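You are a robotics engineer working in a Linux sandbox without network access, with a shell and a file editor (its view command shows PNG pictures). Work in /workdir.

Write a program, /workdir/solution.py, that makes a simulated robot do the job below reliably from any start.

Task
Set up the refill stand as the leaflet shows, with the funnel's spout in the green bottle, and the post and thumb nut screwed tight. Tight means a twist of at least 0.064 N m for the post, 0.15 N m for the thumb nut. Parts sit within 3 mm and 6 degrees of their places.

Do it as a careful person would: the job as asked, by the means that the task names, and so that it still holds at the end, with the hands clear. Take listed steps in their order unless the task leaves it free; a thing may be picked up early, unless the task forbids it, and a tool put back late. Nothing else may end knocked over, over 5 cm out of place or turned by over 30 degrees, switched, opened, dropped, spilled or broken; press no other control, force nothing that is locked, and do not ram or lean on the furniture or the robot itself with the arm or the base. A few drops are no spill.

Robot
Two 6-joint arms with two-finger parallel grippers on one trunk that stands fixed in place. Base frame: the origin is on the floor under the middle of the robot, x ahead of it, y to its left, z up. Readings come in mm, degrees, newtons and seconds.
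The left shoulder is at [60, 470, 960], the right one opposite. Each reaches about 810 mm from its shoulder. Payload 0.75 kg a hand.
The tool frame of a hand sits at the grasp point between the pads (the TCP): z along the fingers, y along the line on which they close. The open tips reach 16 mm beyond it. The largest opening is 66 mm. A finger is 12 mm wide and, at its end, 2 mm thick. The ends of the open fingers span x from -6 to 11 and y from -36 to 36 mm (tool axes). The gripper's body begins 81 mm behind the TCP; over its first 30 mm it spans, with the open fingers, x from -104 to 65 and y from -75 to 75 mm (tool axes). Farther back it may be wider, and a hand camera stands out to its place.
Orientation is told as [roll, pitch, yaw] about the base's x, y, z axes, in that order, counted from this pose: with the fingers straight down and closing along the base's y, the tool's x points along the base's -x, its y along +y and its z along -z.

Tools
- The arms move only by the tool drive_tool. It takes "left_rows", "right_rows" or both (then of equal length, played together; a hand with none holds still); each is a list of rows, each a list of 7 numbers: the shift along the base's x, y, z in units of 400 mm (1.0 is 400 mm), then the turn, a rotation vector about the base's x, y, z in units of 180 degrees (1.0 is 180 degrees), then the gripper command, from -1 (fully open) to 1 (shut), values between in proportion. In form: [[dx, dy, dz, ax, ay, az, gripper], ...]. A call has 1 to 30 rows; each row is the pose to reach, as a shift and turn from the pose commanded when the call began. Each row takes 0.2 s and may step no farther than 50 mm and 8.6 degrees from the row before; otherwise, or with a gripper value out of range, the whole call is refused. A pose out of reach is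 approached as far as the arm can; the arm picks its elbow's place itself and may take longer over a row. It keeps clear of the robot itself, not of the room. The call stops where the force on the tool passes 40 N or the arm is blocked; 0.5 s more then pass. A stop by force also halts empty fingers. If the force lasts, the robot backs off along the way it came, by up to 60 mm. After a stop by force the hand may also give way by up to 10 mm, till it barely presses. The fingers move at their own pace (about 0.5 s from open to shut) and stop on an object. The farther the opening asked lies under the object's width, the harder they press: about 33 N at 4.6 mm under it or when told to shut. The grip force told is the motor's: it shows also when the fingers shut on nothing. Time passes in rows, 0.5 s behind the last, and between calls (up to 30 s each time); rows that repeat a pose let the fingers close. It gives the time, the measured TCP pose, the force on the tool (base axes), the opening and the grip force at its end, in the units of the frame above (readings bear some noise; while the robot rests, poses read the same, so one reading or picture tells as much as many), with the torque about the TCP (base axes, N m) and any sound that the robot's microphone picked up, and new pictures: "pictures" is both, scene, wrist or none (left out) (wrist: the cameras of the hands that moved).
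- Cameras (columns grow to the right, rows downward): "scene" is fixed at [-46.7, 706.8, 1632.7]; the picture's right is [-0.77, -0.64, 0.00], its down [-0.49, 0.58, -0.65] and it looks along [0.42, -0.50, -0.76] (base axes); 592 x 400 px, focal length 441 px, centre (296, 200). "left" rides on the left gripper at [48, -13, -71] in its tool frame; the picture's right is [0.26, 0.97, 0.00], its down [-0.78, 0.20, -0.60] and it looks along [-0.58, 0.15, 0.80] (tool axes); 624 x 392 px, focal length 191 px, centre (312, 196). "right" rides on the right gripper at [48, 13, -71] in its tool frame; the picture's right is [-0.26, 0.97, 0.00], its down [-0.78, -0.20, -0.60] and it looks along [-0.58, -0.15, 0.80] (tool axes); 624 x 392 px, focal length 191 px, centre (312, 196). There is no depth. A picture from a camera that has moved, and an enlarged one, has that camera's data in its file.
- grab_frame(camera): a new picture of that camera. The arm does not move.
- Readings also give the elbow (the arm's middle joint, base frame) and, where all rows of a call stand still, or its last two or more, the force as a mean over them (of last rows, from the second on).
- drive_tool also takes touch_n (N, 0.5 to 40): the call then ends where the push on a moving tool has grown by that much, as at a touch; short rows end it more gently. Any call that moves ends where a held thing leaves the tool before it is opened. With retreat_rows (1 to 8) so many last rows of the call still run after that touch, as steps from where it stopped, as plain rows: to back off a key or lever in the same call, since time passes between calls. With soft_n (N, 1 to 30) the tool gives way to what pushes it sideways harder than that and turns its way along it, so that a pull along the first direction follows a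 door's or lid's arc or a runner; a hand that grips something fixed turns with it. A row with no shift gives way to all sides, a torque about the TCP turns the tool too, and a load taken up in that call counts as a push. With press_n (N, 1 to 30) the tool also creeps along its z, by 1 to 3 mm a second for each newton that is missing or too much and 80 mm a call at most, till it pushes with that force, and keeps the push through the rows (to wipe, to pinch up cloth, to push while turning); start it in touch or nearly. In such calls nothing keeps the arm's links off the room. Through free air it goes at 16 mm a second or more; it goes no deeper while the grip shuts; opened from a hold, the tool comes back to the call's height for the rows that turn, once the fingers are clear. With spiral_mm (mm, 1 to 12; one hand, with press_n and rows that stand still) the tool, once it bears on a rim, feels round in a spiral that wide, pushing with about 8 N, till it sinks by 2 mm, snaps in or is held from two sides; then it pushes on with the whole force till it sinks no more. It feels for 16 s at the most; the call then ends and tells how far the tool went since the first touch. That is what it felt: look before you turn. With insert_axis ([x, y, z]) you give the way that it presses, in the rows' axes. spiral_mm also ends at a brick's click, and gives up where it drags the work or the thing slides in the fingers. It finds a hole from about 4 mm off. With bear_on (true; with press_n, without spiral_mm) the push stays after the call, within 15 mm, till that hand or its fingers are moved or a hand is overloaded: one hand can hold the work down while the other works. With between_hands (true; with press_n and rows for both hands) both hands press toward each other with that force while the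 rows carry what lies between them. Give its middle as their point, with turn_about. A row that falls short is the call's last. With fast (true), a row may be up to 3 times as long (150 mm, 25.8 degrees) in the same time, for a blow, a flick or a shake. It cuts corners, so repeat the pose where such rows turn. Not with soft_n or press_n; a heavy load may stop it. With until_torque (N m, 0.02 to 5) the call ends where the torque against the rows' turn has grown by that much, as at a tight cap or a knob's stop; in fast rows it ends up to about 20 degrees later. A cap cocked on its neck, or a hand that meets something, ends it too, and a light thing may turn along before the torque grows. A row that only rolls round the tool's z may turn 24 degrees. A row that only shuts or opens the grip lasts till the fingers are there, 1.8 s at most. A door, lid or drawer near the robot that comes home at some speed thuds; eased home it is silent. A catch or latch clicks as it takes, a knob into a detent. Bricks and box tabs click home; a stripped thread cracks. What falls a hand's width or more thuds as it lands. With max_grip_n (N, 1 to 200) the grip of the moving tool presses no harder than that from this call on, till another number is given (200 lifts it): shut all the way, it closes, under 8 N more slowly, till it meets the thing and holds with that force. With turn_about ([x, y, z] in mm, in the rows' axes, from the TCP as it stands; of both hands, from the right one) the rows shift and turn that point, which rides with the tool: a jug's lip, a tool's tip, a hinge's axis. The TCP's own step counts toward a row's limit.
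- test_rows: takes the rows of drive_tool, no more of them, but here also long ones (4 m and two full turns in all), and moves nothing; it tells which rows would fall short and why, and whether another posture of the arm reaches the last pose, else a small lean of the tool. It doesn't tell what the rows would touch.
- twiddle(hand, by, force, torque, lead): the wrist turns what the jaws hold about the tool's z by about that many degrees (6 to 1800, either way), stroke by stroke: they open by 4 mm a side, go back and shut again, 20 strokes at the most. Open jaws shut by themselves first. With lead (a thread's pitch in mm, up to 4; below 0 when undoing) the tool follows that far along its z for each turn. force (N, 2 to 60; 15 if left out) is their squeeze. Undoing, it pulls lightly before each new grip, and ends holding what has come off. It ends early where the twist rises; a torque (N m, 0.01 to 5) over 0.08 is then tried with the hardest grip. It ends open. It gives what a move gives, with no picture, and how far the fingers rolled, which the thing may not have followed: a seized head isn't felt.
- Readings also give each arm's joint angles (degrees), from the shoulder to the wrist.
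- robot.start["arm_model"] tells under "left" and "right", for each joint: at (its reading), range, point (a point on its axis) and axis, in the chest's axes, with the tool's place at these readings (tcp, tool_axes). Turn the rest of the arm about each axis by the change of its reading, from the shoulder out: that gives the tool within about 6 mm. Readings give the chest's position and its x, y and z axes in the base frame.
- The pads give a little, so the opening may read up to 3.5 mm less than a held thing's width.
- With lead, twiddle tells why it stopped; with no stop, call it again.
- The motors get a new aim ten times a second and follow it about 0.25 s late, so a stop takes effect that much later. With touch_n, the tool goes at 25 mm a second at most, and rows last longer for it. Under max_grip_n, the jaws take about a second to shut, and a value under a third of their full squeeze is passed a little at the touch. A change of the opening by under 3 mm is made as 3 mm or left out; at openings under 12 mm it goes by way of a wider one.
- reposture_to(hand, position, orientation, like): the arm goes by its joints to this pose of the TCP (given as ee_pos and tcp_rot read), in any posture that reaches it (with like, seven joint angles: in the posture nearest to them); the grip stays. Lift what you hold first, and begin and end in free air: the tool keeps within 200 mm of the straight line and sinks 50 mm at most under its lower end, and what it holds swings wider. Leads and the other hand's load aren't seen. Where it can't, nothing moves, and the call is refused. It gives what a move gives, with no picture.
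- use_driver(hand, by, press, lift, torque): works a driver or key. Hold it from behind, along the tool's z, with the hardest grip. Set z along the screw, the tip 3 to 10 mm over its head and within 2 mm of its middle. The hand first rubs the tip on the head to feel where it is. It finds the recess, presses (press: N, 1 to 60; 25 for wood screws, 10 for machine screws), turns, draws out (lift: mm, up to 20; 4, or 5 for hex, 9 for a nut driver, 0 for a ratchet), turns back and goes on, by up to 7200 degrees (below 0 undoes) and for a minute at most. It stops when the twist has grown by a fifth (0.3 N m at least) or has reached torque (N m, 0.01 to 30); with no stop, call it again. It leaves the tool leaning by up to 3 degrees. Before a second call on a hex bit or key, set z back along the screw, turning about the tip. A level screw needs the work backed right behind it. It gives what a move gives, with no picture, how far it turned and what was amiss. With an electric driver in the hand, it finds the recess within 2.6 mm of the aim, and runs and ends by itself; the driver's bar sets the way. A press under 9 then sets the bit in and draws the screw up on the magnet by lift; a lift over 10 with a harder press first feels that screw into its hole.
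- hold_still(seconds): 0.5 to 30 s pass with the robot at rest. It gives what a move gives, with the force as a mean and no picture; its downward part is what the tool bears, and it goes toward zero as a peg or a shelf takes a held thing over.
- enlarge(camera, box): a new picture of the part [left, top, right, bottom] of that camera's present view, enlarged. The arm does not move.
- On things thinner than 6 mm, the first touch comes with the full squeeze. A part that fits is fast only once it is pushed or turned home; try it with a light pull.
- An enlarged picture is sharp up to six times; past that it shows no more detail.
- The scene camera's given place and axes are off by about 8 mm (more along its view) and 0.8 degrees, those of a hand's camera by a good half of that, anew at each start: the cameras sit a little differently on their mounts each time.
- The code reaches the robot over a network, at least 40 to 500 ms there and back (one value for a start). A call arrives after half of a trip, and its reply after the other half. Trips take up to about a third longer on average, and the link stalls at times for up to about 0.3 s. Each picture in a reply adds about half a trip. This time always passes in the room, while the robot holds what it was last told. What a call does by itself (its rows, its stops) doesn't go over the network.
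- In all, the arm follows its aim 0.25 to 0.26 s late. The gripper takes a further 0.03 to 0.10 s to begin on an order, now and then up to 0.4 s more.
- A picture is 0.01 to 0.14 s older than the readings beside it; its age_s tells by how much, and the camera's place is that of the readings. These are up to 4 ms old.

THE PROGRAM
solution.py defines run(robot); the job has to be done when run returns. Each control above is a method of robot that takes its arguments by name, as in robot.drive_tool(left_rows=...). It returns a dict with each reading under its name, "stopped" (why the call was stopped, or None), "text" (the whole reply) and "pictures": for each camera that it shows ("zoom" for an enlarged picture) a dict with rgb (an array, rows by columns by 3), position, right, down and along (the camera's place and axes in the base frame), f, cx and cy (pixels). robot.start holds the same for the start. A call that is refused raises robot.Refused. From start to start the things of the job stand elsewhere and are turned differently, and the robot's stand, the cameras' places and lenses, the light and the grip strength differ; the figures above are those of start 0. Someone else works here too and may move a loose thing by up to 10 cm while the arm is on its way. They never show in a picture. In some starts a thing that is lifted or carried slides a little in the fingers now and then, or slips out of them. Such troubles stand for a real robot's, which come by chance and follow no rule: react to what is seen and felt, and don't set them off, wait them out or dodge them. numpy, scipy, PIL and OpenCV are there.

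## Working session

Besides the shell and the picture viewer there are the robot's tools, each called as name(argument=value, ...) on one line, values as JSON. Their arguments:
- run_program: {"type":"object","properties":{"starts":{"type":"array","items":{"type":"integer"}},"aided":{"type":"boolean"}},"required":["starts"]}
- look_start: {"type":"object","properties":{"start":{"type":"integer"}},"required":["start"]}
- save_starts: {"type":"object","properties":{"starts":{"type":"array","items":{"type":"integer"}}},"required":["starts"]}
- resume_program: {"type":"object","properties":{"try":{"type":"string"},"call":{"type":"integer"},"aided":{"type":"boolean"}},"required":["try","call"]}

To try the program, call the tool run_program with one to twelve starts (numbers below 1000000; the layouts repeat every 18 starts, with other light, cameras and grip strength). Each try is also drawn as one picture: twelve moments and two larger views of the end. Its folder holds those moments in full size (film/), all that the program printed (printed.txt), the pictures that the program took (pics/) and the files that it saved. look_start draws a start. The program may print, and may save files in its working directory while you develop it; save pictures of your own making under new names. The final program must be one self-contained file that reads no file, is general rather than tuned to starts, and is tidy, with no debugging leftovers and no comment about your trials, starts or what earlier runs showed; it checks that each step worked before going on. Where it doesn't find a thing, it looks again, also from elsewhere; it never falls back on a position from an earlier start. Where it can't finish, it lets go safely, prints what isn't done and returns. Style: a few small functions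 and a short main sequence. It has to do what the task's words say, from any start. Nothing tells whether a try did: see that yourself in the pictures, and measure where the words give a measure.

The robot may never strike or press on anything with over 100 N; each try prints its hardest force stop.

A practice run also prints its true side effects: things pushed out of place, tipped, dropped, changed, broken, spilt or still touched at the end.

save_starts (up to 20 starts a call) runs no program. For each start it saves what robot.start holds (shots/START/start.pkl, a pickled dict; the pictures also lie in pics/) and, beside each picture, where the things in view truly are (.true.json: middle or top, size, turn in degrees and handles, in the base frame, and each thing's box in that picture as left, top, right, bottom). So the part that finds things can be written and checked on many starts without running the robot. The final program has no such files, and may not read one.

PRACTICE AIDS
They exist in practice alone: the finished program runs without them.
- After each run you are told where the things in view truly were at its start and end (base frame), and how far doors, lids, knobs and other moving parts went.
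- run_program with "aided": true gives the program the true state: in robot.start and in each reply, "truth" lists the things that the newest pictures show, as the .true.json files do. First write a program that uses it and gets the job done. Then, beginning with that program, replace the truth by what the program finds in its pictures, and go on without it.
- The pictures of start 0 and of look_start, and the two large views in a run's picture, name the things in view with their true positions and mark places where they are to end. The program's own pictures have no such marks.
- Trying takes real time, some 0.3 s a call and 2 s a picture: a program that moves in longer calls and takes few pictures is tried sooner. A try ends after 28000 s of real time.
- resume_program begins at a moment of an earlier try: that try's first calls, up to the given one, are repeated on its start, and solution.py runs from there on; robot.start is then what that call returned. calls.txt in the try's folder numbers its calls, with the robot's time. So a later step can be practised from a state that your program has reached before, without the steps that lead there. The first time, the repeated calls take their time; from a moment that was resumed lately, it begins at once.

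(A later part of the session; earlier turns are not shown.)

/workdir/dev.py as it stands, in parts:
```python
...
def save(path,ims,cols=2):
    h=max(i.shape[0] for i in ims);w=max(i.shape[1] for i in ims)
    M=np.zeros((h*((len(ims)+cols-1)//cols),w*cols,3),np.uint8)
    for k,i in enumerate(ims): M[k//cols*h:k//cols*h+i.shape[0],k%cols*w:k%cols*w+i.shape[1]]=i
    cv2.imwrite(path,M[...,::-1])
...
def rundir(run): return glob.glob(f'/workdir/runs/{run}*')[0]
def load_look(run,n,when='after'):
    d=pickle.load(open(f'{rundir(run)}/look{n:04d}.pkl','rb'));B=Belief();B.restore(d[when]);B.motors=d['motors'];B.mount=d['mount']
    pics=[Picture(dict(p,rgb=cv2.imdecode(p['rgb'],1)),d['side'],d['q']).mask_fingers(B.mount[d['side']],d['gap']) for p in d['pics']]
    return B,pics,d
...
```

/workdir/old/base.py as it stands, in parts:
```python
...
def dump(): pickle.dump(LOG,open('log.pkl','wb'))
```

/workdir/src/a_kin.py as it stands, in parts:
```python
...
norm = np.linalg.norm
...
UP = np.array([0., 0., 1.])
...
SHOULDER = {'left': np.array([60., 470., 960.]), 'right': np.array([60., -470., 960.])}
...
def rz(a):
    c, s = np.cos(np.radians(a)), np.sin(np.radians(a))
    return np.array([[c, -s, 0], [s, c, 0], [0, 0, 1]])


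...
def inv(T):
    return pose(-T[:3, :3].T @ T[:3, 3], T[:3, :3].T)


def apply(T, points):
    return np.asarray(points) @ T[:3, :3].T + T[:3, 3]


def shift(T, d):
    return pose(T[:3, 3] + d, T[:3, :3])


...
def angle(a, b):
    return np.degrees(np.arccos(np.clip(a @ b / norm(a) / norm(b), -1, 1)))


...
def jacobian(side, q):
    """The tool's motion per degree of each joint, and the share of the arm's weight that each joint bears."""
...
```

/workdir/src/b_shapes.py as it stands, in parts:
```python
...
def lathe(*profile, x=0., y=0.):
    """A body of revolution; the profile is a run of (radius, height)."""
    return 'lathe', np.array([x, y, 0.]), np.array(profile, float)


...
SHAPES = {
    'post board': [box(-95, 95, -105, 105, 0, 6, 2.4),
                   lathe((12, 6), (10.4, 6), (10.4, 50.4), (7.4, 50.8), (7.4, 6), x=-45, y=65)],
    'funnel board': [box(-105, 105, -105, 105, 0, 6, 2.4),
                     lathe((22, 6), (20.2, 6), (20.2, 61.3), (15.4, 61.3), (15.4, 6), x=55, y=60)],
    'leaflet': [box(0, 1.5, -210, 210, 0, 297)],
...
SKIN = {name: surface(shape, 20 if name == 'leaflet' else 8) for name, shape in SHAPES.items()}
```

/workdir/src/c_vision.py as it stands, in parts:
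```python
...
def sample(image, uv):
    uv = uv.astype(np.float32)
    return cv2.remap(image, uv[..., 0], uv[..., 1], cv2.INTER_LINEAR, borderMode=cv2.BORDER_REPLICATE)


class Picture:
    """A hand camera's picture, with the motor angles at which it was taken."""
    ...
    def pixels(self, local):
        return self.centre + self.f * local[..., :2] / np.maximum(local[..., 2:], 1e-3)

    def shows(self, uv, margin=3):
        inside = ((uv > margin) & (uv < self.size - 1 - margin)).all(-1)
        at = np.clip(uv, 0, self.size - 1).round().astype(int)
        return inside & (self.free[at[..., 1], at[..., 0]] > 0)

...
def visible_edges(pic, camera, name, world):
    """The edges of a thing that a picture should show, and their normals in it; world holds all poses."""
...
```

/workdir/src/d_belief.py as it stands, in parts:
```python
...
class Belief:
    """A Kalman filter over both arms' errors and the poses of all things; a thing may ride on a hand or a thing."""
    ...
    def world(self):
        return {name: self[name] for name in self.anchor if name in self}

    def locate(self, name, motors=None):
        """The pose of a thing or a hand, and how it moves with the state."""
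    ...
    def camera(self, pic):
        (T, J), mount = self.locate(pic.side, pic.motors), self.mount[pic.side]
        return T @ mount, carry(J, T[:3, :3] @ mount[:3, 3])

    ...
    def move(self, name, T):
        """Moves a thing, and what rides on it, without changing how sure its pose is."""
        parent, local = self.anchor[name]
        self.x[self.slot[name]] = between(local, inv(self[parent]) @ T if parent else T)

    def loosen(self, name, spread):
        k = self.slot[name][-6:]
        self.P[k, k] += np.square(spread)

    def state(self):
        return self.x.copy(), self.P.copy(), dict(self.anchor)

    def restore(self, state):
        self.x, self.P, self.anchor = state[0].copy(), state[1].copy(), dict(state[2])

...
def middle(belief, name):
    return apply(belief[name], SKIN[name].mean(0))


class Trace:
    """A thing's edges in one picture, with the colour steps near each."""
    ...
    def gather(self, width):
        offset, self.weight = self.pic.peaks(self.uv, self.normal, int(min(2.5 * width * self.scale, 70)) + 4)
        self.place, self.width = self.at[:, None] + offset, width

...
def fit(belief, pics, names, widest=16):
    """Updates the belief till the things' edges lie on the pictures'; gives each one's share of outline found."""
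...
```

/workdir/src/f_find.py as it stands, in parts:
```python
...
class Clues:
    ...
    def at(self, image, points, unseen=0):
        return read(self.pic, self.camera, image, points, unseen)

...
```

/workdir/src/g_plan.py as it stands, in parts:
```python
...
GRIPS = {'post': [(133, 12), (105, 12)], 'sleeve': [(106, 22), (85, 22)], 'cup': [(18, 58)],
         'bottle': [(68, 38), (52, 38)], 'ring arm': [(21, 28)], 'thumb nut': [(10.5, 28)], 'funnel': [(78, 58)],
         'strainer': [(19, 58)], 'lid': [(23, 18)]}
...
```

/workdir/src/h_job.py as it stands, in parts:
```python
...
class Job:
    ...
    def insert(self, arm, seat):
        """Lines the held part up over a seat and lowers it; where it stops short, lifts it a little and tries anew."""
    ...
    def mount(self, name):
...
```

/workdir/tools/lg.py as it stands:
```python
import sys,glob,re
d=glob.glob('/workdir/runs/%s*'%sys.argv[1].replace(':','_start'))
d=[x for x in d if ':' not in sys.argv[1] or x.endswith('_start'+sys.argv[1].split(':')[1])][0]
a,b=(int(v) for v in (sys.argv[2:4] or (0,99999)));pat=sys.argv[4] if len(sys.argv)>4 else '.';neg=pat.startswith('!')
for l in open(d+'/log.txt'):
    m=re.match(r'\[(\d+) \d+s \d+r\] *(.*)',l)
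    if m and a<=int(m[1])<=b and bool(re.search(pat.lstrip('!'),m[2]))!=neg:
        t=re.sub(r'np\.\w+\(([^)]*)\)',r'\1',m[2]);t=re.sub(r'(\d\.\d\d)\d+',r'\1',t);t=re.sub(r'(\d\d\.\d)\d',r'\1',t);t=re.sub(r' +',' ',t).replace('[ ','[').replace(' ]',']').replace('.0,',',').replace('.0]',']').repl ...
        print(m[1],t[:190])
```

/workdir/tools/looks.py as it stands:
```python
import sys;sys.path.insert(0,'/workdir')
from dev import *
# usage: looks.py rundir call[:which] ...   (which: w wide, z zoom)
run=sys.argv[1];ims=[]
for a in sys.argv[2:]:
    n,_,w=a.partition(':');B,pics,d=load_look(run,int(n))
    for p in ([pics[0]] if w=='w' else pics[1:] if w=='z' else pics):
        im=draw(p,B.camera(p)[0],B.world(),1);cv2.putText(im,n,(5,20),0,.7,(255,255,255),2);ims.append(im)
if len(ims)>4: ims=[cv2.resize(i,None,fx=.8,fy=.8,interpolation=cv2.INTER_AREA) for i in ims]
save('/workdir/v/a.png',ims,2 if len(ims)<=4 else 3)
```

```bash
cd /workdir; python3 tools/lg.py 022:0 28 140 'shove|pushed|seen|STOP|TROU' | cut -c1-130 | head -60; python3 - <<'E'
from dev import *
for s in (0,14):
  R=pickle.load(open(f'runs/022_start{s}/rec.pkl','rb'))
  for side in SHOULDER:
    X=[];Y=[];L=[]
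    for sd,q,qs,F,M,n,sl in R:
        if sd!=side: continue
        J,load=jacobian(side,q);tau=np.degrees(J[:3].T@F)/1000+J[3:].T@M
        X.append(qs-q);Y.append(tau);L.append(load)
    X,Y,L=map(np.array,(X,Y,L))
    if len(X)<12: continue
    out=[]
    for j in range(6):
        A=np.c_[X[:,j],L[:,j],np.ones(len(X))];c=np.linalg.lstsq(A,Y[:,j],rcond=None)[0]
        out.append('%.2f(%.2f,r%.2f)'%(c[0],np.std(A@c-Y[:,j]),np.ptp(X[:,j])))
    print(s,side,len(X),*out)
E
```

```text
40 shove 4.16 0 9.50 [0.52 -0.36 -0.34 0.6 0.03 0.53] [-3.6, 6.1, 2.6]
41 shove 4.40 1.46 9.64 [1.16 -0.79 -0.08 0.54 0.41 1.32] [-5.2, 13.3, 5.3]
42 shove 4.99 3.90 9.70 [0.76 -0.52 0.01 0.08 1.01 1.74] [3.3, 10.6, 3.6]
43 shove 32.9 6.25 9.71 [-4.85 3.3 1.4 -1.49 1.95 0.34] [0.8, 10.8, 0.6]
44 shove 38.6 1.76 9.53 [-0.79 0.54 2.19 0.64 0.91 0.58] [-7.7, 17.6, 9.8]
45 shove 45.1 2.85 9.79 [0.45 -0.31 2.54 -0.09 0.81 0.89] [-3.7, 15.6, 10.2]
46 shove 49.1 3.71 9.84 [1.51 -1.03 3.08 -0.41 1.26 1.16] [-3.8, 19.5, 9]
47 shove 57.3 5.21 9.92 [1.75 -1.21 4.75 -1.05 1.63 1.32] [-2, 18.6, 9.9]
48 shove 68.3 5.67 9.96 [1.45 -1. 6.37 -1.46 1.82 1.29] [0.2, 18.2, 9.9]
49 shove 75.2 5.41 10.0 [1.42 -0.98 5.85 -1.14 1.64 1.31] [-2.6, 20, 10.5]
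51 pushed 1 65 66.2 [465.6 -122.2 749.5] -17.3
54 seen [472.5 -118.9 749.5] -13.7
66 shove 10.0 0 5.16 [0.86 -0.21 0.27 -0.01 0.27 0.46] [-2.7, -2, 0]
67 shove 10.6 -0.01 5.22 [1.48 -0.36 0.26 -1.1 0.91 -0.14] [-14.2, -10.9, 9.4]
68 shove 16.6 2.34 5.28 [3.97 -0.98 2.15 0.58 0.5 -1.09] [-10.2, -12.6, 8.6]
69 shove 21.9 3.34 5.31 [6.15 -1.51 3.09 1.12 0.16 -1.7] [-9.5, -13.3, 7.7]
70 shove 29.5 4.50 5.35 [7. -1.72 2.95 1.57 0.1 -2.1] [-6.2, -12.6, 6.8]
71 shove 37.5 5.11 5.37 [6.83 -1.68 3.12 2.01 -0.28 -2.03] [-3.4, -11.6, 3.7]
72 shove 48.8 5.61 5.37 [5.77 -1.42 3.63 2.38 -0.36 -1.94] [-2.4, -11.4, 2.8]
73 shove 58.9 5.29 5.36 [6.66 -1.63 3.79 2.18 -0.19 -1.92] [-3.7, -13.4, 4]
74 shove 68.1 5.28 5.41 [7.65 -1.88 3.95 2.12 -0.19 -2.09] [-3.1, -11.9, 3.2]
75 shove 76.9 5.47 5.45 [7.67 -1.88 4.34 2.36 -0.22 -1.81] [-3.7, -12.1, 4.5]
77 pushed 8 65 67.9 [472.0 -71.2 749.3] 3.59
80 seen [477.0 -80.4 749.3] 6.71
91 shove 5.18 0 5.99 [-3.43 -0.42 -3.04 0.07 0.06 0.6] [5.4, 9, -3.3]
92 shove 8.21 1.20 5.93 [-4.38 -0.54 -1.38 -0.58 -0.36 1.29] [3.3, 11.1, -1.4]
93 shove 12.6 2.95 5.89 [-4.95 -0.61 -0.31 -0.92 -0.76 2.06] [2.2, 12.2, -1]
94 shove 17.3 4.35 5.87 [-4.29 -0.52 1.11 -1.69 -1.01 2.45] [-0.3, 11, -1.1]
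95 shove 25.1 5.66 5.88 [-3.08 -0.37 3.1 -2.35 -1.35 2.83] [-1.6, 14.8, 1.4]
96 shove 32.6 6.21 5.89 [-1.75 -0.21 5.17 -2.3 -1.69 3.09] [-2.5, 12.7, 3.1]
97 shove 42.7 6.84 5.91 [0.63 0.08 6.06 -2.66 -2.08 3.04] [-2.5, 12.4, 2.6]
98 shove 54.3 6.82 5.94 [2.21 0.28 5.72 -2.44 -1.79 2.82] [-2.6, 13.3, 3.5]
99 shove 61.5 6.41 5.98 [1.57 0.2 5.41 -2.36 -1.8 2.79] [-1.6, 12.5, 3.1]
101 pushed 1 50 52.5 [490.9 -115.1 749.2] 20.2
104 seen [488.9 -115.9 749] 24.0
114 shove 9.83 0 9.72 [1.16 0.52 0.34 0.02 -0.14 0.04] [-3.5, -2, 0.9]
115 shove 10.8 0.04 9.75 [2.24 1.01 1.13 -0.19 -0.07 -0.66] [-4.6, -5.6, 2.1]
116 shove 10.5 2.28 9.82 [2.13 0.96 0.82 0.91 0.49 -2.07] [3.9, -6.8, 5.7]
117 shove 11.9 4.87 9.79 [1.79 0.8 1.56 2.31 1.4 -3.16] [4.1, -10.4, 5.3]
118 shove 31.1 7.02 9.77 [1.59 0.71 2.96 3.79 2.06 -2.87] [3.3, -9.2, 0.2]
120 pushed 6 24 22.1 [477.8 -98.3 749] 27.3
123 seen [476.6 -93.5 748.9] 30.3
0 left 22 -1.21(0.30,r5.67) -1.14(0.97,r2.62) -1.28(0.83,r2.77) -0.83(0.33,r2.23) -1.50(0.93,r1.97) -0.04(0.06,r1.22)
0 right 46 -1.13(0.41,r10.92) -0.24(1.17,r2.69) -1.00(1.72,r3.74) -1.35(0.48,r1.83) -0.30(1.06,r2.97) 0.00(0.04,r1.77)
14 left 19 -1.26(0.42,r5.33) -0.14(0.51,r2.55) -0.63(0.95,r4.74) -1.20(0.39,r1.75) -1.23(0.90,r2.71) -0.03(0.03,r1.06)
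14 right 57 -1.21(0.43,r11.07) -1.16(1.84,r2.73) -0.42(1.88,r4.17) -0.68(0.40,r4.50) -0.28(0.99,r3.92) -0.05(0.04,r2.07)
```

```bash
cd /workdir && python3 - <<'E'
from dev import *
import re
X=[];Y=[]
for s in (0,14):
  R=pickle.load(open(f'runs/022_start{s}/rec.pkl','rb'))
  calls=[int(l[1:].split()[0]) for l in open(f'runs/022_start{s}/log.txt') if ' shove ' in l]
  seqs=[]
  for r in R:
    if r[5] in calls:
        if not seqs or r[5]!=seqs[-1][-1][5]+1: seqs.append([])
        seqs[-1].append(r)
  for seq in seqs:
    x=np.array([r[2]-r[1] for r in seq]);y=[]
    for sd,q,qs,F,M,n,sl in seq:
        J,load=jacobian(sd,q);y.append(np.degrees(J[:3].T@F)/1000+J[3:].T@M)
    y=np.array(y)
    if s==0 and len(X)<2:
        for a,b in zip(x,y): print(a,b)
        print()
    X.append(x-x.mean(0));Y.append(y-y.mean(0))
X=np.vstack(X);Y=np.vstack(Y)
for j in range(6):
    k=X[:,j]@Y[:,j]/(X[:,j]@X[:,j]);print(j,round(k,2),np.std(Y[:,j]-k*X[:,j]).round(2),np.std(X[:,j]).round(2))
E
```

```text
[-0.38  0.61 -1.82 -1.19  0.12  0.63] [ 0.74 -0.24  1.43  0.01  1.24  0.02]
[-1.95  0.53 -1.63 -2.07 -0.96  0.66] [ 2.72 -0.62  2.69  0.42  2.49  0.13]
[-4.01 -0.65 -0.9  -2.28 -1.39  0.51] [ 5.59 -0.73  1.16  1.33  1.7   0.17]
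[-3.62 -0.5  -1.04 -2.14 -1.19  0.8 ] [4.35 1.2  2.52 0.83 1.87 0.08]
[-1.76  0.8  -1.6  -1.03 -1.09 -0.24] [ 2.74 -2.46  2.62  0.47  3.3   0.1 ]
[-2.65  0.79 -1.71 -1.72 -1.07  0.28] [ 3.99 -3.26  1.44  0.86  2.85  0.05]
[-3.77  0.81 -1.63 -1.52 -1.22 -0.21] [ 5.22 -2.15  2.57  1.12  3.38  0.12]
[-4.76  0.72 -1.22 -1.89 -1.57 -0.13] [ 5.76 -2.82  1.94  1.3   3.29  0.1 ]
[-4.97  0.86 -1.23 -1.91 -1.15 -0.05] [ 6.61 -3.21  1.36  1.61  3.01  0.09]
[-4.82  0.84 -1.3  -2.18 -1.21  0.09] [ 5.78 -3.06  1.95  1.3   3.51  0.03]

[ 0.62  0.71 -1.43 -1.41  0.33  1.76] [-0.11  0.52  1.1  -0.05  0.55 -0.05]
[ 1.13  1.2  -2.26 -0.72 -0.47  1.35] [-0.96 -1.76  3.67 -0.18  3.24 -0.04]
[ 2.49  0.98 -1.9  -0.39 -0.6   1.2 ] [-2.89 -1.75  3.06 -0.76  2.9  -0.03]
[ 3.28  1.15 -2.25 -0.48  0.21  0.89] [-3.46 -1.44  3.08 -0.85  2.79  0.03]
[ 3.88  0.85 -1.91 -0.19  0.05  0.61] [-4.12 -1.59  2.15 -1.06  2.19  0.06]
[ 4.19  1.13 -2.63  0.04  0.84  0.64] [-4.47 -0.37  2.09 -1.15  1.78  0.05]
[ 4.21  1.02 -2.43  0.05  0.86  0.57] [-4.65 -0.09  1.97 -1.25  1.6   0.02]
[ 4.16  0.98 -2.23 -0.02  0.58  0.64] [-5.21 -0.4   2.26 -1.39  2.01  0.04]
[ 4.26  0.97 -2.19  0.14  0.5   0.47] [-4.71 -0.19  2.   -1.24  1.78  0.06]
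[ 4.32  0.85 -1.91  0.05  0.47  0.72] [-4.59 -0.87  1.71 -1.23  1.83  0.05]

0 -1.15 0.38 1.49
1 -2.46 0.81 0.47
2 -0.93 0.67 0.32
3 -1.11 0.26 0.41
4 -0.76 0.46 0.31
5 -0.07 0.04 0.25
```

```bash
cd /workdir && python3 - <<'E'
from tools.sub import sub
sub('a','STIFFNESS = np.array([.75, 4.6, 4., .18, .65, .18])','STIFFNESS = np.array([1.15, 4, 3, 1.1, 1.5, .2])')
sub('a','J.T @ (direction + 0.1 * UP)','J.T @ direction')
sub('g_push','GYRATION = 95.','GYRATION = 80.')
sub('g_push','8.5 - finger[:, 2].min()','7.5 - finger[:, 2].min()')
E
python3 tools/lg.py 021:0 1190 1320 'in hand|sits|seen|lined|err|plan' | cut -c1-150; ls runs/021_start0/look1[23]*| tr '\n' ' ' | sed 's/runs.021_start0.look//g'
```

```text
1191 in hand [57.7 1.51 62.7] [-0.71 -0.02 -0.71] 57.0
1206 lined up 0.47 [-0. 0.44 53.4] 0.75
1214 seen [0.72 0.86 -0.42] 0.75
1220 sits funnel [-0.06 -0.26 -0.74] 0.60 -152.5
1220 funnel err [3.22 -2.79 0.7] tilt 0.3/0 yaw -92.9/-49.0 [449, -56, 886] @ 1220
1220 foot err [3.91 -4.36 -0.29] tilt 0.6/0 yaw 60.8/60.0 [433, -78, 765] @ 1220
1221 sits strainer [-319.6 55.8 -163.2] 0.26 95.3
1221 plan strainer (18.4, 'left') 45.0
1238 in hand [14.7 0.19 19.7] [-0.7 -0.01 -0.71] 56.8
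1248 lined up 0.27 [0.08 0.26 13] 0.52
1253 seen [1.73 1.43 1.84] 2.19
1259 sits strainer [0.4 0.67 0.03] 0.34 147.3
1259 strainer err [2.26 -4.44 1.19] tilt 0.0/0 yaw 53.7/113.0 [449, -56, 928] @ 1259
1259 foot err [2.62 -4.62 0.21] tilt 0.7/0 yaw 61.4/60.0 [433, -78, 765] @ 1259
1260 sits lid [59.5 152.0 -177.2] 2.78 -33.7
1260 plan lid (17.5, 'right') 30.0
1281 in hand [-8.83 -0.18 26.1] [0.46 -0.03 -0.89] 16.6
1293 lined up 0.34 [0.28 0.18 9.22] 0.17
1297 seen [-0.03 0.01 -3.94] 1.52
1303 sits lid [0.01 -0.03 -3.93] 0.51 -122.8
1303 foot err [1.66 -4.51 0.23] tilt 0.6/0 yaw 61.9/60.0 [433, -78, 765] @ 1303
1317 sits lid [-0.07 -0.03 -3.17] 0.36 4.91
1317 plan lid (16.6, 'right') 20.0
1214.pkl 1220.pkl 1225.pkl 1231.pkl 1238.pkl 1242.pkl 1246.pkl 1253.pkl 1259.pkl 1267.pkl 1273.pkl 1281.pkl 1286.pkl 1290.pkl 1297.pkl 1303.pkl 1322.pkl 1329.pkl 1338.pkl 1341.pkl 1345.pkl 1355.pkl 1361.pkl 1380.pkl 1385.pkl 1393.pkl 1396.pkl 
```

```bash
cd /workdir && python3 tools/looks.py 021_start0 1273:z 1286:z 1290:z 1303:z
```

```text
(no output)
```

View /workdir/v/a.png

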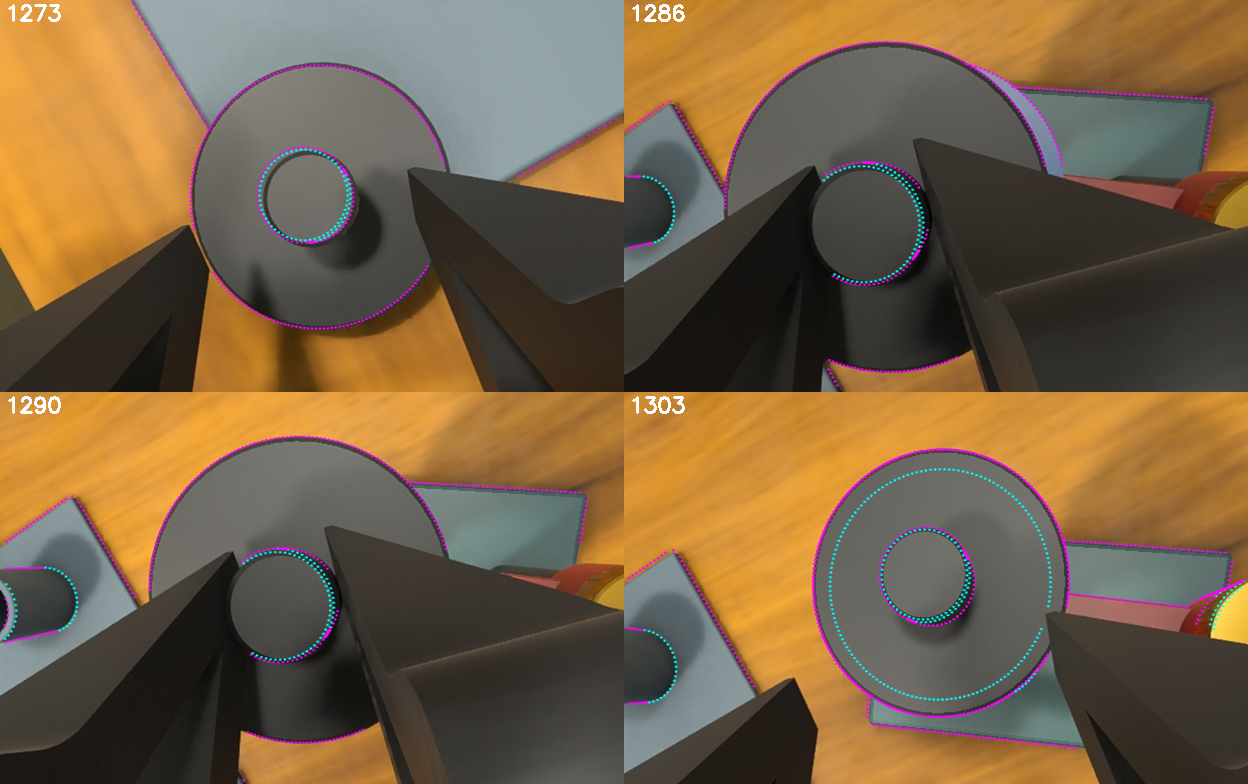

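```bash
cd /workdir && cat > t20.py <<'E'
from dev import *
import os
out=[]
for run in ('021_start0','021_start1','021_start16','020_start3'):
  for f in sorted(glob.glob(f'runs/{run}/look*.pkl')):
    d=pickle.load(open(f,'rb'))
    if len(d['pics'])<2 or 'lid' not in d['after'][2]: continue
    try:
        B=Belief();B.restore(d['after'])
    except Exception: continue
    if len(B.x)!=len(Belief().x): continue
    B.motors=d['motors'];B.mount=d['mount']
    cam=B.locate(d['side'],d['q'])[0]@B.mount[d['side']];p=apply(inv(cam),middle(B,'lid'));z=d['pics'][1]
    uv=np.array([z['cx'],z['cy']])+z['f']*p[:2]/p[2]
    if p[2]>0 and 80<uv[0]<540 and 60<uv[1]<330: out.append((run,f[-8:-4],round(angle(B['lid'][:3,2],cam[:3,3]-middle(B,'lid'))),round(z['f']/p[2],1)))
print(out)
E
python3 t20.py | fold -w 250
```

```text
[('021_start0', '0545', 48, np.float64(1.4)), ('021_start0', '0750', 65, np.float64(1.3)), ('021_start0', '0801', 42, np.float64(1.4)), ('021_start0', '0815', 48, np.float64(1.0)), ('021_start0', '0863', 43, np.float64(1.4)), ('021_start0', '0877', 4
5, np.float64(1.3)), ('021_start0', '0881', 41, np.float64(1.4)), ('021_start0', '0890', 42, np.float64(1.3)), ('021_start0', '1154', 50, np.float64(1.3)), ('021_start0', '1238', 78, np.float64(1.5)), ('021_start0', '1267', 21, np.float64(4.4)), ('02
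1_start0', '1273', 8, np.float64(4.4)), ('021_start0', '1281', 10, np.float64(4.5)), ('021_start0', '1286', 10, np.float64(5.6)), ('021_start0', '1290', 10, np.float64(5.2)), ('021_start0', '1297', 11, np.float64(4.4)), ('021_start0', '1303', 11, np.
float64(4.4)), ('021_start0', '1322', 36, np.float64(4.4)), ('021_start0', '1329', 40, np.float64(4.4)), ('021_start0', '1338', 47, np.float64(4.4)), ('021_start0', '1341', 47, np.float64(5.1)), ('021_start0', '1345', 47, np.float64(4.7)), ('021_star
t0', '1355', 51, np.float64(4.4)), ('021_start0', '1361', 42, np.float64(4.5)), ('021_start0', '1380', 36, np.float64(4.4)), ('021_start0', '1385', 41, np.float64(4.4)), ('021_start0', '1393', 47, np.float64(4.4)), ('021_start0', '1396', 48, np.float
64(5.1)), ('021_start0', '1400', 47, np.float64(4.7)), ('021_start0', '1412', 49, np.float64(4.4)), ('021_start0', '1418', 40, np.float64(4.4)), ('021_start0', '1437', 36, np.float64(4.5)), ('021_start0', '1443', 40, np.float64(4.4)), ('021_start0', 
'1454', 46, np.float64(4.4)), ('021_start0', '1457', 46, np.float64(5.0)), ('021_start0', '1461', 46, np.float64(4.8)), ('021_start0', '1469', 51, np.float64(4.4)), ('021_start0', '1475', 41, np.float64(4.4)), ('021_start0', '1494', 36, np.float64(4.
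5)), ('021_start0', '1500', 40, np.float64(4.4)), ('021_start0', '1510', 48, np.float64(4.4)), ('021_start0', '1513', 48, np.float64(5.0)), ('021_start0', '1517', 48, np.float64(4.8)), ('021_start0', '1525', 51, np.float64(4.4)), ('021_start0', '1531
', 41, np.float64(4.4)), ('021_start0', '1550', 36, np.float64(4.5)), ('021_start0', '1555', 40, np.float64(4.4)), ('021_start0', '1563', 47, np.float64(4.4)), ('021_start0', '1566', 47, np.float64(5.0)), ('021_start0', '1570', 47, np.float64(4.8)), 
('021_start0', '1582', 49, np.float64(4.4)), ('021_start0', '1588', 41, np.float64(4.4)), ('021_start1', '0382', 59, np.float64(2.3)), ('021_start1', '0386', 63, np.float64(2.2)), ('021_start1', '0393', 58, np.float64(2.0)), ('021_start1', '0783', 24
, np.float64(4.5)), ('021_start1', '0790', 19, np.float64(4.4)), ('021_start1', '0798', 15, np.float64(4.4)), ('021_start1', '0803', 15, np.float64(4.9)), ('021_start1', '0807', 13, np.float64(4.6)), ('021_start1', '0817', 14, np.float64(4.4)), ('021
_start1', '0823', 23, np.float64(4.4)), ('021_start1', '0843', 20, np.float64(4.4)), ('021_start1', '0847', 22, np.float64(4.4)), ('021_start1', '0855', 28, np.float64(4.5)), ('021_start1', '0858', 28, np.float64(5.4)), ('021_start1', '0862', 28, np.
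float64(5.0)), ('021_start1', '0875', 20, np.float64(4.5)), ('021_start1', '0881', 16, np.float64(4.4)), ('021_start1', '0901', 20, np.float64(4.4)), ('021_start1', '0906', 23, np.float64(4.4)), ('021_start1', '0913', 27, np.float64(4.5)), ('021_star
t1', '0916', 28, np.float64(5.4)), ('021_start1', '0920', 27, np.float64(5.1)), ('021_start1', '0932', 27, np.float64(4.4)), ('021_start1', '0938', 15, np.float64(4.4)), ('021_start1', '0957', 20, np.float64(4.4)), ('021_start1', '0962', 23, np.float
64(4.4)), ('021_start1', '0970', 27, np.float64(4.5)), ('021_start1', '0973', 28, np.float64(5.4)), ('021_start1', '0977', 27, np.float64(4.9)), ('021_start1', '0982', 25, np.float64(4.4)), ('021_start1', '0988', 15, np.float64(4.4)), ('021_start1', 
'1007', 20, np.float64(4.4)), ('021_start1', '1013', 22, np.float64(4.5)), ('021_start1', '1021', 26, np.float64(4.5)), ('021_start1', '1024', 26, np.float64(5.3)), ('021_start1', '1028', 26, np.float64(5.0)), ('021_start1', '1036', 26, np.float64(4.
4)), ('021_start1', '1042', 19, np.float64(4.4)), ('021_start1', '1061', 19, np.float64(4.5)), ('021_start1', '1067', 22, np.float64(4.5)), ('021_start1', '1074', 28, np.float64(4.4)), ('021_start1', '1078', 27, np.float64(5.5)), ('021_start1', '1082
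', 27, np.float64(4.9)), ('021_start1', '1089', 34, np.float64(4.5)), ('021_start1', '1095', 20, np.float64(4.3)), ('021_start16', '0050', 63, np.float64(2.1)), ('021_start16', '0054', 68, np.float64(2.1)), ('021_start16', '0064', 71, np.float64(2.1)
), ('021_start16', '0070', 70, np.float64(2.3)), ('020_start3', '0593', 60, np.float64(2.5)), ('020_start3', '0620', 38, np.float64(4.5))]
```

```bash
cd /workdir && cat > tools/crop.py <<'E'
import sys;sys.path.insert(0,'/workdir')
from dev import *
# crop.py name radius run:call ...  -> raw|overlay crops of the zoom picture round a thing
name,rad=sys.argv[1],float(sys.argv[2]);ims=[]
for a in sys.argv[3:]:
    run,n=a.rsplit(':',1);B,pics,d=load_look(run,int(n));p=pics[-1];cam=B.camera(p)[0]
    l=apply(inv(cam),middle(B,name));uv=p.pixels(l);h=p.f*rad/l[2];sc=190/h
    M=np.array([[sc,0,200-sc*uv[0]],[0,sc,190-sc*uv[1]]]);im=cv2.warpAffine(p.rgb,M,(400,380),flags=cv2.INTER_CUBIC)
    im=(255*(im/255.)**.7).astype(np.uint8)
    e,_=visible_edges(p,cam,name,B.world())
    for u,o in zip(p.pixels(apply(inv(cam)@B[name],e[::2,:3])),e[::2,9]):
        cv2.circle(im,tuple(((M@np.r_[u,1])*16).round().astype(int).tolist()),10,(255,0,255) if o else (0,255,255),-1,cv2.LINE_AA,4)
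    ims.append(im)
save('/workdir/v/a.png',ims,3)
E
python3 tools/crop.py lid 36 021_start0:1322 021_start0:1341 021_start0:1355 021_start0:1361 021_start1:783 020_start3:620
```

```text
(no output)
```

View /workdir/v/a.png

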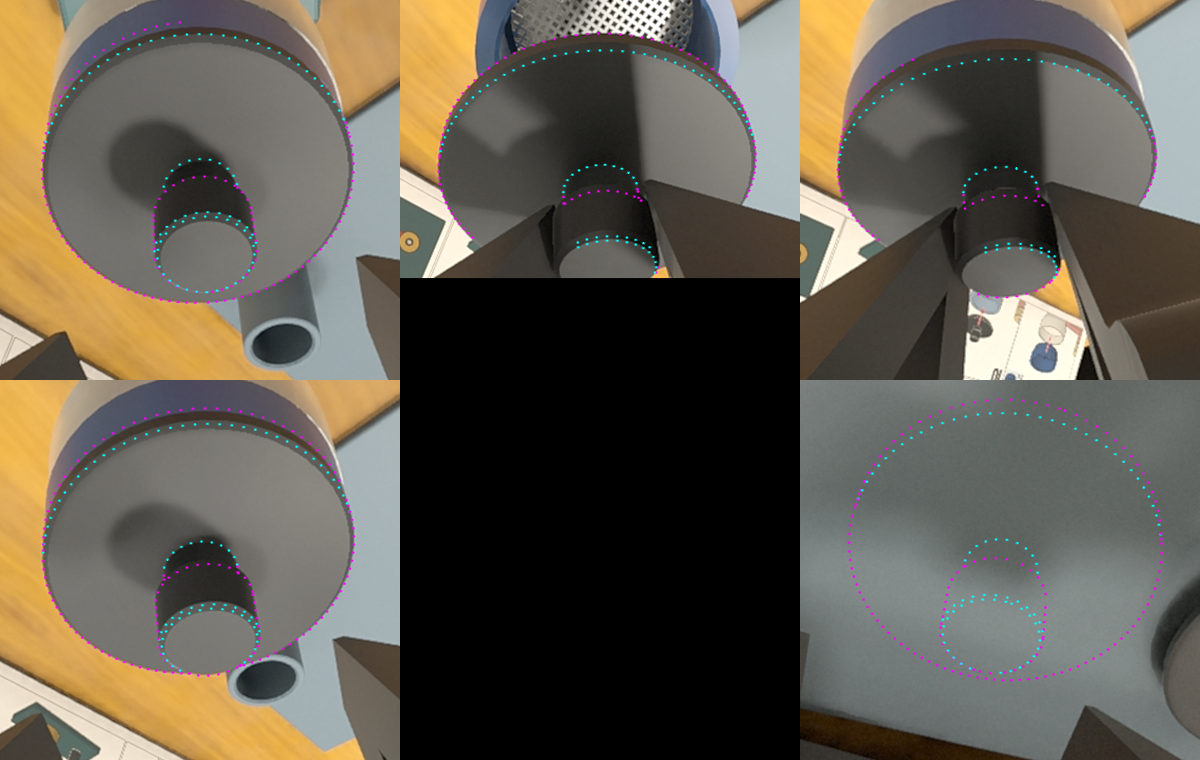

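```bash
cd /workdir && cat > t21.py <<'E'
from dev import *
L=[('021_start0',n) for n in (1267,1273,1281,1286,1322,1341,1355,1361)]+[('021_start1',n) for n in (790,798,803,823,858)]
D=[load_look(r,n) for r,n in L]
def shape(p):
    lo,hi,ch,r,k0,kc,sr,R=p
    return [lathe((0,0),(23.3,0),(23.3,lo),(R,lo),(R,hi-ch),(R-ch,hi),(sr,hi),(sr,k0),(r,k0),(r,28-kc),(r-kc,28),(0,28))]
def score(p,show=False):
    SHAPES['lid']=shape(p);tot=[]
    for B,pics,d in D:
        st=B.state();B.loosen('lid',[1,1,2,1,1,1]);fit(B,pics[1:],['lid'])
        pic=pics[1];cam=B.camera(pic);t=Trace(B,pic,'lid',B.world(),cam);t.gather(.3)
        w=(t.weight*np.exp(-.5*((t.place-t.at[:,None])/.9)**2)).sum(1);tot.append(np.mean(w/(w+.5)))
        if show: print((inv(B['strainer'])@B['lid'])[:3,3],B['lid'][2,3].round(1),(inv(B[d['side']])@B['lid'])[:3,3],round(tot[-1],2))
        B.restore(st)
    return np.mean(tot)
p=np.array([6.5,10,.8,9,18,1,7,29.]);best=score(p)
for step in (.6,.3,.15):
    for k in range(7):
        for sg in (1,-1):
            while True:
                q=p.copy();q[k]+=sg*step
                s=score(q) if q.min()>.1 else 0
                if s>best: best,p=s,q
                else: break
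    print(p,best)
score(p,True)
E
time python3 t21.py
```

```text
Traceback (most recent call last):
  File "/workdir/t21.py", line 3, in <module>
    D=[load_look(r,n) for r,n in L]
       ~~~~~~~~~^^^^^
  File "/workdir/dev.py", line 37, in load_look
    d=pickle.load(open(f'{rundir(run)}/look{n:04d}.pkl','rb'));B=Belief();B.restore(d[when]);B.motors=d['motors'];B.mount=d['mount']
                  ~~~~^^^^^^^^^^^^^^^^^^^^^^^^^^^^^^^^^^^^^^^
FileNotFoundError: [Errno 2] No such file or directory: '/workdir/runs/021_start16/look0790.pkl'

real	0m0.983s
user	0m0.972s
sys	0m0.144s
```

```bash
cd /workdir && sed -i "s#^def rundir(run):.*#def rundir(run): return sorted(glob.glob(f'/workdir/runs/{run.replace(\":\",\"_start\")}*'),key=len)[0]#" dev.py && time python3 t21.py
```

```text
[ 7.1 10.   0.2  9.  17.4  1.   7.  29. ] 0.4859658985283415
[ 7.7  9.7  0.2  9.  17.1  1.   6.7 29. ] 0.5012124496639551
[ 7.55  9.55  0.2   9.   17.1   1.    6.55 29.  ] 0.5033431340406292
[  59.1   150.6  -161.21] 757.5 [ 14.16 -11.99  67.99] 0.51
[  59.87  150.71 -159.81] 758.9 [-8.3   1.05 47.07] 0.58
[  60.81  152.45 -134.26] 784.4 [-8.44 -0.17 25.34] 0.51
[ 5.1   3.29 43.2 ] 961.8 [-8.67 -0.13 25.43] 0.49
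[ 0.17 -0.02 12.04] 932.3 [ 8.9  -3.65 77.35] 0.49
[ 2.23 -3.99 44.96] 965.0 [10.26  0.05 29.18] 0.41
[-0.59 -0.2  13.02] 932.8 [11.68  0.19 28.42] 0.45
[-0.84 -0.3  12.82] 932.5 [10.06  1.26 74.83] 0.52
[  58.78  263.05 -165.22] 752.9 [-13.16   0.51  49.41] 0.52
[  57.73  266.66 -137.75] 780.6 [-14.2   -0.07  22.93] 0.56
[22.29 18.54 21.59] 940.8 [-14.17  -0.04  22.96] 0.56
[-2.01  2.25 11.9 ] 931.2 [-14.65  -0.73  74.54] 0.52
[-3.29  3.   42.03] 960.7 [ 2.32 -0.05 27.85] 0.43
real	0m44.680s
user	1m27.888s
sys	0m0.129s
```

```bash
cd /workdir && python3 - <<'E'
from tools.sub import sub
sub('b',"""    'lid': [lathe((0, 0), (23.3, 0), (23.3, 6), (29, 6), (29, 10), (7, 10), (7, 17), (9, 18), (9, 27.5), (8.5, 28),
                  (0, 28))],""","""    'lid': [lathe((0, 0), (23.3, 0), (23.3, 7.4), (29, 7.4), (29, 9.4), (28.6, 9.8), (6.7, 9.8), (6.7, 17.2), (9, 17.2),
                  (9, 27), (8, 28), (0, 28))],""")
sub('h',"('lid', 'strainer', 0, 15, 6)","('lid', 'strainer', 0, 13.6, 7)")
E
cat > t22.py <<'E'
# score benchmark: positives (as believed) and negatives (displaced, then fitted loosely)
from dev import *
import os
def cases():
    out=[]
    for run in ('021:0','021:1','021:16','021:13'):
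        seen=collections.Counter()
        for f in sorted(glob.glob(rundir(run)+'/look*.pkl')):
            d=pickle.load(open(f,'rb'));B=Belief();B.restore(d['after']);B.motors=d['motors'];B.mount=d['mount']
            cam=B.locate(d['side'],d['q'])[0]@B.mount[d['side']];z=d['pics'][1]
            held=[n for n in B.anchor if B.anchor[n][0]==d['side']]
            best=min((norm(np.array([z['cx'],z['cy']])+z['f']*p[:2]/p[2]-[312,196]),n) for n in B.world() if n in GRIPS or n=='foot' for p in [apply(inv(cam),middle(B,n))] if p[2]>0)
            n=held[0] if held else best[1]
            t=d['truth'].get(n)
            if not t or (not held and best[0]>60): continue
            mid=(SKIN[n].max(0)+SKIN[n].min(0))/2
            if norm(apply(B[n],mid)-t['centre'])>9: continue
            seen[n,bool(held)]+=1
            if seen[n,bool(held)]<=3: out.append((run,int(f[-8:-4]),n,bool(held)))
    return out
if not os.path.exists('v/cases.pkl'): pickle.dump(cases(),open('v/cases.pkl','wb'))
C=pickle.load(open('v/cases.pkl','rb'))
def bench():
    rng=np.random.default_rng(1);R=collections.defaultdict(lambda:([],[]));t0=time.time()
    for run,k,n,held in C:
        B,pics,d=load_look(run,k);st=B.state()
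        B.loosen(n,[1,1,1,1,1,1]);R[n][0].append(fit(B,pics,[n]).get(n,np.nan));B.restore(st);T0=B[n]
        for _ in range(2):
            a=rng.uniform(0,360);B.move(n,shift(T0,rz(a)[:,0]*(25 if held else 45)));B.loosen(n,[8,8,8,3,12,3] if held else [8,8,.5,.5,.5,6])
            s=fit(B,pics,[n]).get(n,0)
            if norm(B[n][:3,3]-T0[:3,3])>6: R[n][1].append(s)
            B.restore(st)
    for n,(p,q) in sorted(R.items()):
        print('%-10s pos'%n,np.nanpercentile(p,[0,15,50]),len(p),'neg',np.percentile(q or [0],[50,85,100]),len(q))
    print(time.time()-t0)
if __name__=='__main__': bench()
E
export OMP_NUM_THREADS=1; python3 t22.py
```

```text
bottle     pos [0.78 0.79 0.8 ] 18 neg [0.26 0.38 0.51] 28
cup        pos [0.78 0.79 0.84] 22 neg [0.21 0.32 0.73] 44
foot       pos [0.71 0.72 0.75] 11 neg [0.18 0.3  0.59] 21
funnel     pos [0.63 0.67 0.7 ] 18 neg [0.2  0.29 0.43] 31
lid        pos [0.75 0.76 0.78] 12 neg [0.17 0.22 0.48] 24
post       pos [0.45 0.65 0.71] 24 neg [0.24 0.43 0.73] 48
ring arm   pos [0.72 0.77 0.79] 18 neg [0.21 0.33 0.44] 36
sleeve     pos [0.72 0.77 0.82] 24 neg [0.29 0.46 0.74] 48
strainer   pos [0.42 0.72 0.76] 15 neg [0.24 0.36 0.43] 29
thumb nut  pos [0.75 0.78 0.8 ] 18 neg [0.25 0.35 0.37] 36
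69.09030389785767
```

```bash
cd /workdir && cat > t23.py <<'E'
from t22 import *
import t22
N,SP,LO,HI,CL=[float(v) for v in sys.argv[1:6]]
def peaks(self, uv, normal, reach):
        line = uv[:, None] + normal[:, None] * np.arange(-reach - 1, reach + 2)[:, None]
        sp=SP if self.f>330 else 1.5*2/(N-1)*1.3
        ks=np.arange(N)-(N-1)/2
        colour = sum(sample(self.soft, line + k * normal[:, None, ::-1] * [sp, -sp]) for k in ks) / N
        step = colour[:, 2:] - colour[:, :-2]
        grey = step.mean(2, keepdims=True)
        strength = np.sqrt(grey[..., 0] ** 2 + 2 * ((step - grey) ** 2).sum(2)) * self.shows(line[:, 1:-1], 1)
        a, b, c = strength[:, :-2], strength[:, 1:-1], strength[:, 2:]
        peak = (b > a) & (b >= c) & (a > 0) & (c > 0)
        offset = np.arange(1 - reach, reach) + 0.5 * (a - c) / np.minimum(a - 2 * b + c, -1e-6) * peak
        w=peak * np.clip((b - LO) / HI, 0, 1) * (0.6 + 0.4 * np.minimum(b / 60, 1))
        if CL: w=w/np.maximum(1,cv2.blur(w,(17,1))*17/CL)**2
        return offset, w
Picture.peaks=peaks
print(sys.argv[1:]);bench()
E
export OMP_NUM_THREADS=1; (python3 t23.py 5 2.5 2.5 10 0 > v/o1; python3 t23.py 5 2.5 2 8 2 > v/o3) & (python3 t23.py 5 2.5 2.5 10 2 > v/o2;python3 t23.py 7 2.5 1.5 8 1.6 > v/o4); wait; paste v/o1 v/o2 | expand -t 75; paste v/o3 v/o4 | expand -t 75
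```

```text
['5', '2.5', '2.5', '10', '0']                                             ['5', '2.5', '2.5', '10', '2']
bottle     pos [0.79 0.79 0.81] 18 neg [0.31 0.36 0.53] 28                 bottle     pos [0.69 0.74 0.76] 18 neg [0.29 0.36 0.69] 29
cup        pos [0.81 0.82 0.84] 22 neg [0.23 0.33 0.55] 44                 cup        pos [0.76 0.78 0.79] 22 neg [0.22 0.32 0.53] 44
foot       pos [0.71 0.75 0.77] 11 neg [0.21 0.46 0.61] 22                 foot       pos [0.61 0.66 0.69] 11 neg [0.19 0.42 0.57] 22
funnel     pos [0.64 0.68 0.72] 18 neg [0.25 0.32 0.48] 33                 funnel     pos [0.61 0.62 0.67] 18 neg [0.21 0.3  0.44] 33
lid        pos [0.75 0.78 0.8 ] 12 neg [0.22 0.28 0.49] 24                 lid        pos [0.66 0.7  0.72] 12 neg [0.2  0.27 0.45] 24
post       pos [0.55 0.71 0.75] 24 neg [0.22 0.38 0.73] 48                 post       pos [0.52 0.68 0.73] 24 neg [0.2  0.47 0.72] 48
ring arm   pos [0.72 0.78 0.8 ] 18 neg [0.22 0.35 0.46] 36                 ring arm   pos [0.67 0.71 0.73] 18 neg [0.22 0.32 0.41] 36
sleeve     pos [0.77 0.82 0.83] 24 neg [0.35 0.48 0.73] 48                 sleeve     pos [0.76 0.8  0.81] 24 neg [0.34 0.46 0.72] 48
strainer   pos [0.51 0.75 0.8 ] 15 neg [0.26 0.35 0.42] 29                 strainer   pos [0.68 0.71 0.77] 15 neg [0.24 0.32 0.43] 29
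thumb nut  pos [0.78 0.8  0.81] 18 neg [0.26 0.37 0.71] 36                 thumb nut  pos [0.71 0.76 0.77] 18 neg [0.26 0.36 0.5 ] 36
66.64719772338867                                                          65.37760639190674
['5', '2.5', '2', '8', '2']                                                ['7', '2.5', '1.5', '8', '1.6']
bottle     pos [0.69 0.74 0.76] 18 neg [0.33 0.39 0.59] 30                 bottle     pos [0.63 0.68 0.72] 18 neg [0.32 0.41 0.57] 31
cup        pos [0.76 0.78 0.8 ] 22 neg [0.23 0.34 0.53] 44                 cup        pos [0.71 0.73 0.75] 22 neg [0.23 0.34 0.45] 44
foot       pos [0.62 0.66 0.69] 11 neg [0.16 0.44 0.58] 22                 foot       pos [0.52 0.58 0.61] 11 neg [0.16 0.35 0.56] 22
funnel     pos [0.6  0.62 0.67] 18 neg [0.22 0.3  0.47] 34                 funnel     pos [0.56 0.58 0.6 ] 18 neg [0.2  0.28 0.38] 34
lid        pos [0.65 0.7  0.73] 12 neg [0.22 0.31 0.49] 24                 lid        pos [0.58 0.62 0.67] 12 neg [0.23 0.31 0.47] 24
post       pos [0.54 0.7  0.74] 24 neg [0.25 0.44 0.69] 48                 post       pos [0.53 0.67 0.71] 24 neg [0.22 0.44 0.71] 47
ring arm   pos [0.67 0.71 0.73] 18 neg [0.23 0.32 0.42] 36                 ring arm   pos [0.61 0.64 0.66] 18 neg [0.22 0.31 0.47] 36
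sleeve     pos [0.77 0.8  0.81] 24 neg [0.36 0.49 0.72] 48                 sleeve     pos [0.75 0.77 0.79] 24 neg [0.34 0.49 0.59] 48
strainer   pos [0.69 0.72 0.77] 15 neg [0.26 0.32 0.41] 30                 strainer   pos [0.65 0.68 0.74] 15 neg [0.26 0.3  0.39] 30
thumb nut  pos [0.71 0.76 0.78] 18 neg [0.25 0.37 0.55] 36                 thumb nut  pos [0.63 0.71 0.73] 18 neg [0.22 0.38 0.49] 36
71.68504500389099                                                          72.30780506134033
```

```bash
cd /workdir && sed -i 's/w=w\/np.maximum(1,cv2.blur(w,(17,1))\*17\/CL)\*\*2/w=w\/np.maximum(1,cv2.boxFilter(w,-1,(25,1),normalize=False,borderType=cv2.BORDER_CONSTANT)\/CL)**3/; s/^def peaks(self, uv, normal, reach):/def peaks(self, uv, normal, reach):\n        reach+=8/' t23.py; export OMP_NUM_THREADS=1; (python3 t23.py 5 2.5 2.5 10 2.5 > v/o1) & (python3 t23.py 5 2.5 2.5 10 3.2 > v/o2); wait; paste v/o1 v/o2 | expand -t 75
```

```text
['5', '2.5', '2.5', '10', '2.5']                                           ['5', '2.5', '2.5', '10', '3.2']
bottle     pos [0.73 0.78 0.8 ] 18 neg [0.3  0.42 0.63] 30                 bottle     pos [0.77 0.78 0.81] 18 neg [0.32 0.41 0.72] 29
cup        pos [0.81 0.81 0.84] 22 neg [0.24 0.39 0.56] 44                 cup        pos [0.81 0.82 0.84] 22 neg [0.26 0.4  0.69] 44
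foot       pos [0.71 0.74 0.77] 11 neg [0.21 0.46 0.6 ] 22                 foot       pos [0.71 0.75 0.77] 11 neg [0.21 0.46 0.6 ] 22
funnel     pos [0.64 0.68 0.71] 18 neg [0.23 0.32 0.39] 34                 funnel     pos [0.65 0.68 0.72] 18 neg [0.23 0.34 0.42] 34
lid        pos [0.75 0.77 0.79] 12 neg [0.21 0.28 0.47] 24                 lid        pos [0.75 0.78 0.8 ] 12 neg [0.21 0.28 0.48] 24
post       pos [0.55 0.71 0.75] 24 neg [0.22 0.45 0.76] 48                 post       pos [0.55 0.71 0.75] 24 neg [0.22 0.45 0.76] 48
ring arm   pos [0.72 0.78 0.79] 18 neg [0.26 0.34 0.46] 36                 ring arm   pos [0.72 0.78 0.8 ] 18 neg [0.25 0.34 0.49] 36
sleeve     pos [0.76 0.82 0.83] 24 neg [0.35 0.48 0.79] 48                 sleeve     pos [0.77 0.82 0.83] 24 neg [0.36 0.53 0.83] 48
strainer   pos [0.73 0.75 0.77] 15 neg [0.2  0.37 0.42] 29                 strainer   pos [0.74 0.75 0.8 ] 15 neg [0.23 0.36 0.53] 29
thumb nut  pos [0.78 0.8  0.81] 18 neg [0.25 0.35 0.45] 36                 thumb nut  pos [0.78 0.8  0.81] 18 neg [0.25 0.35 0.44] 36
76.89418768882751                                                          78.78952622413635
```

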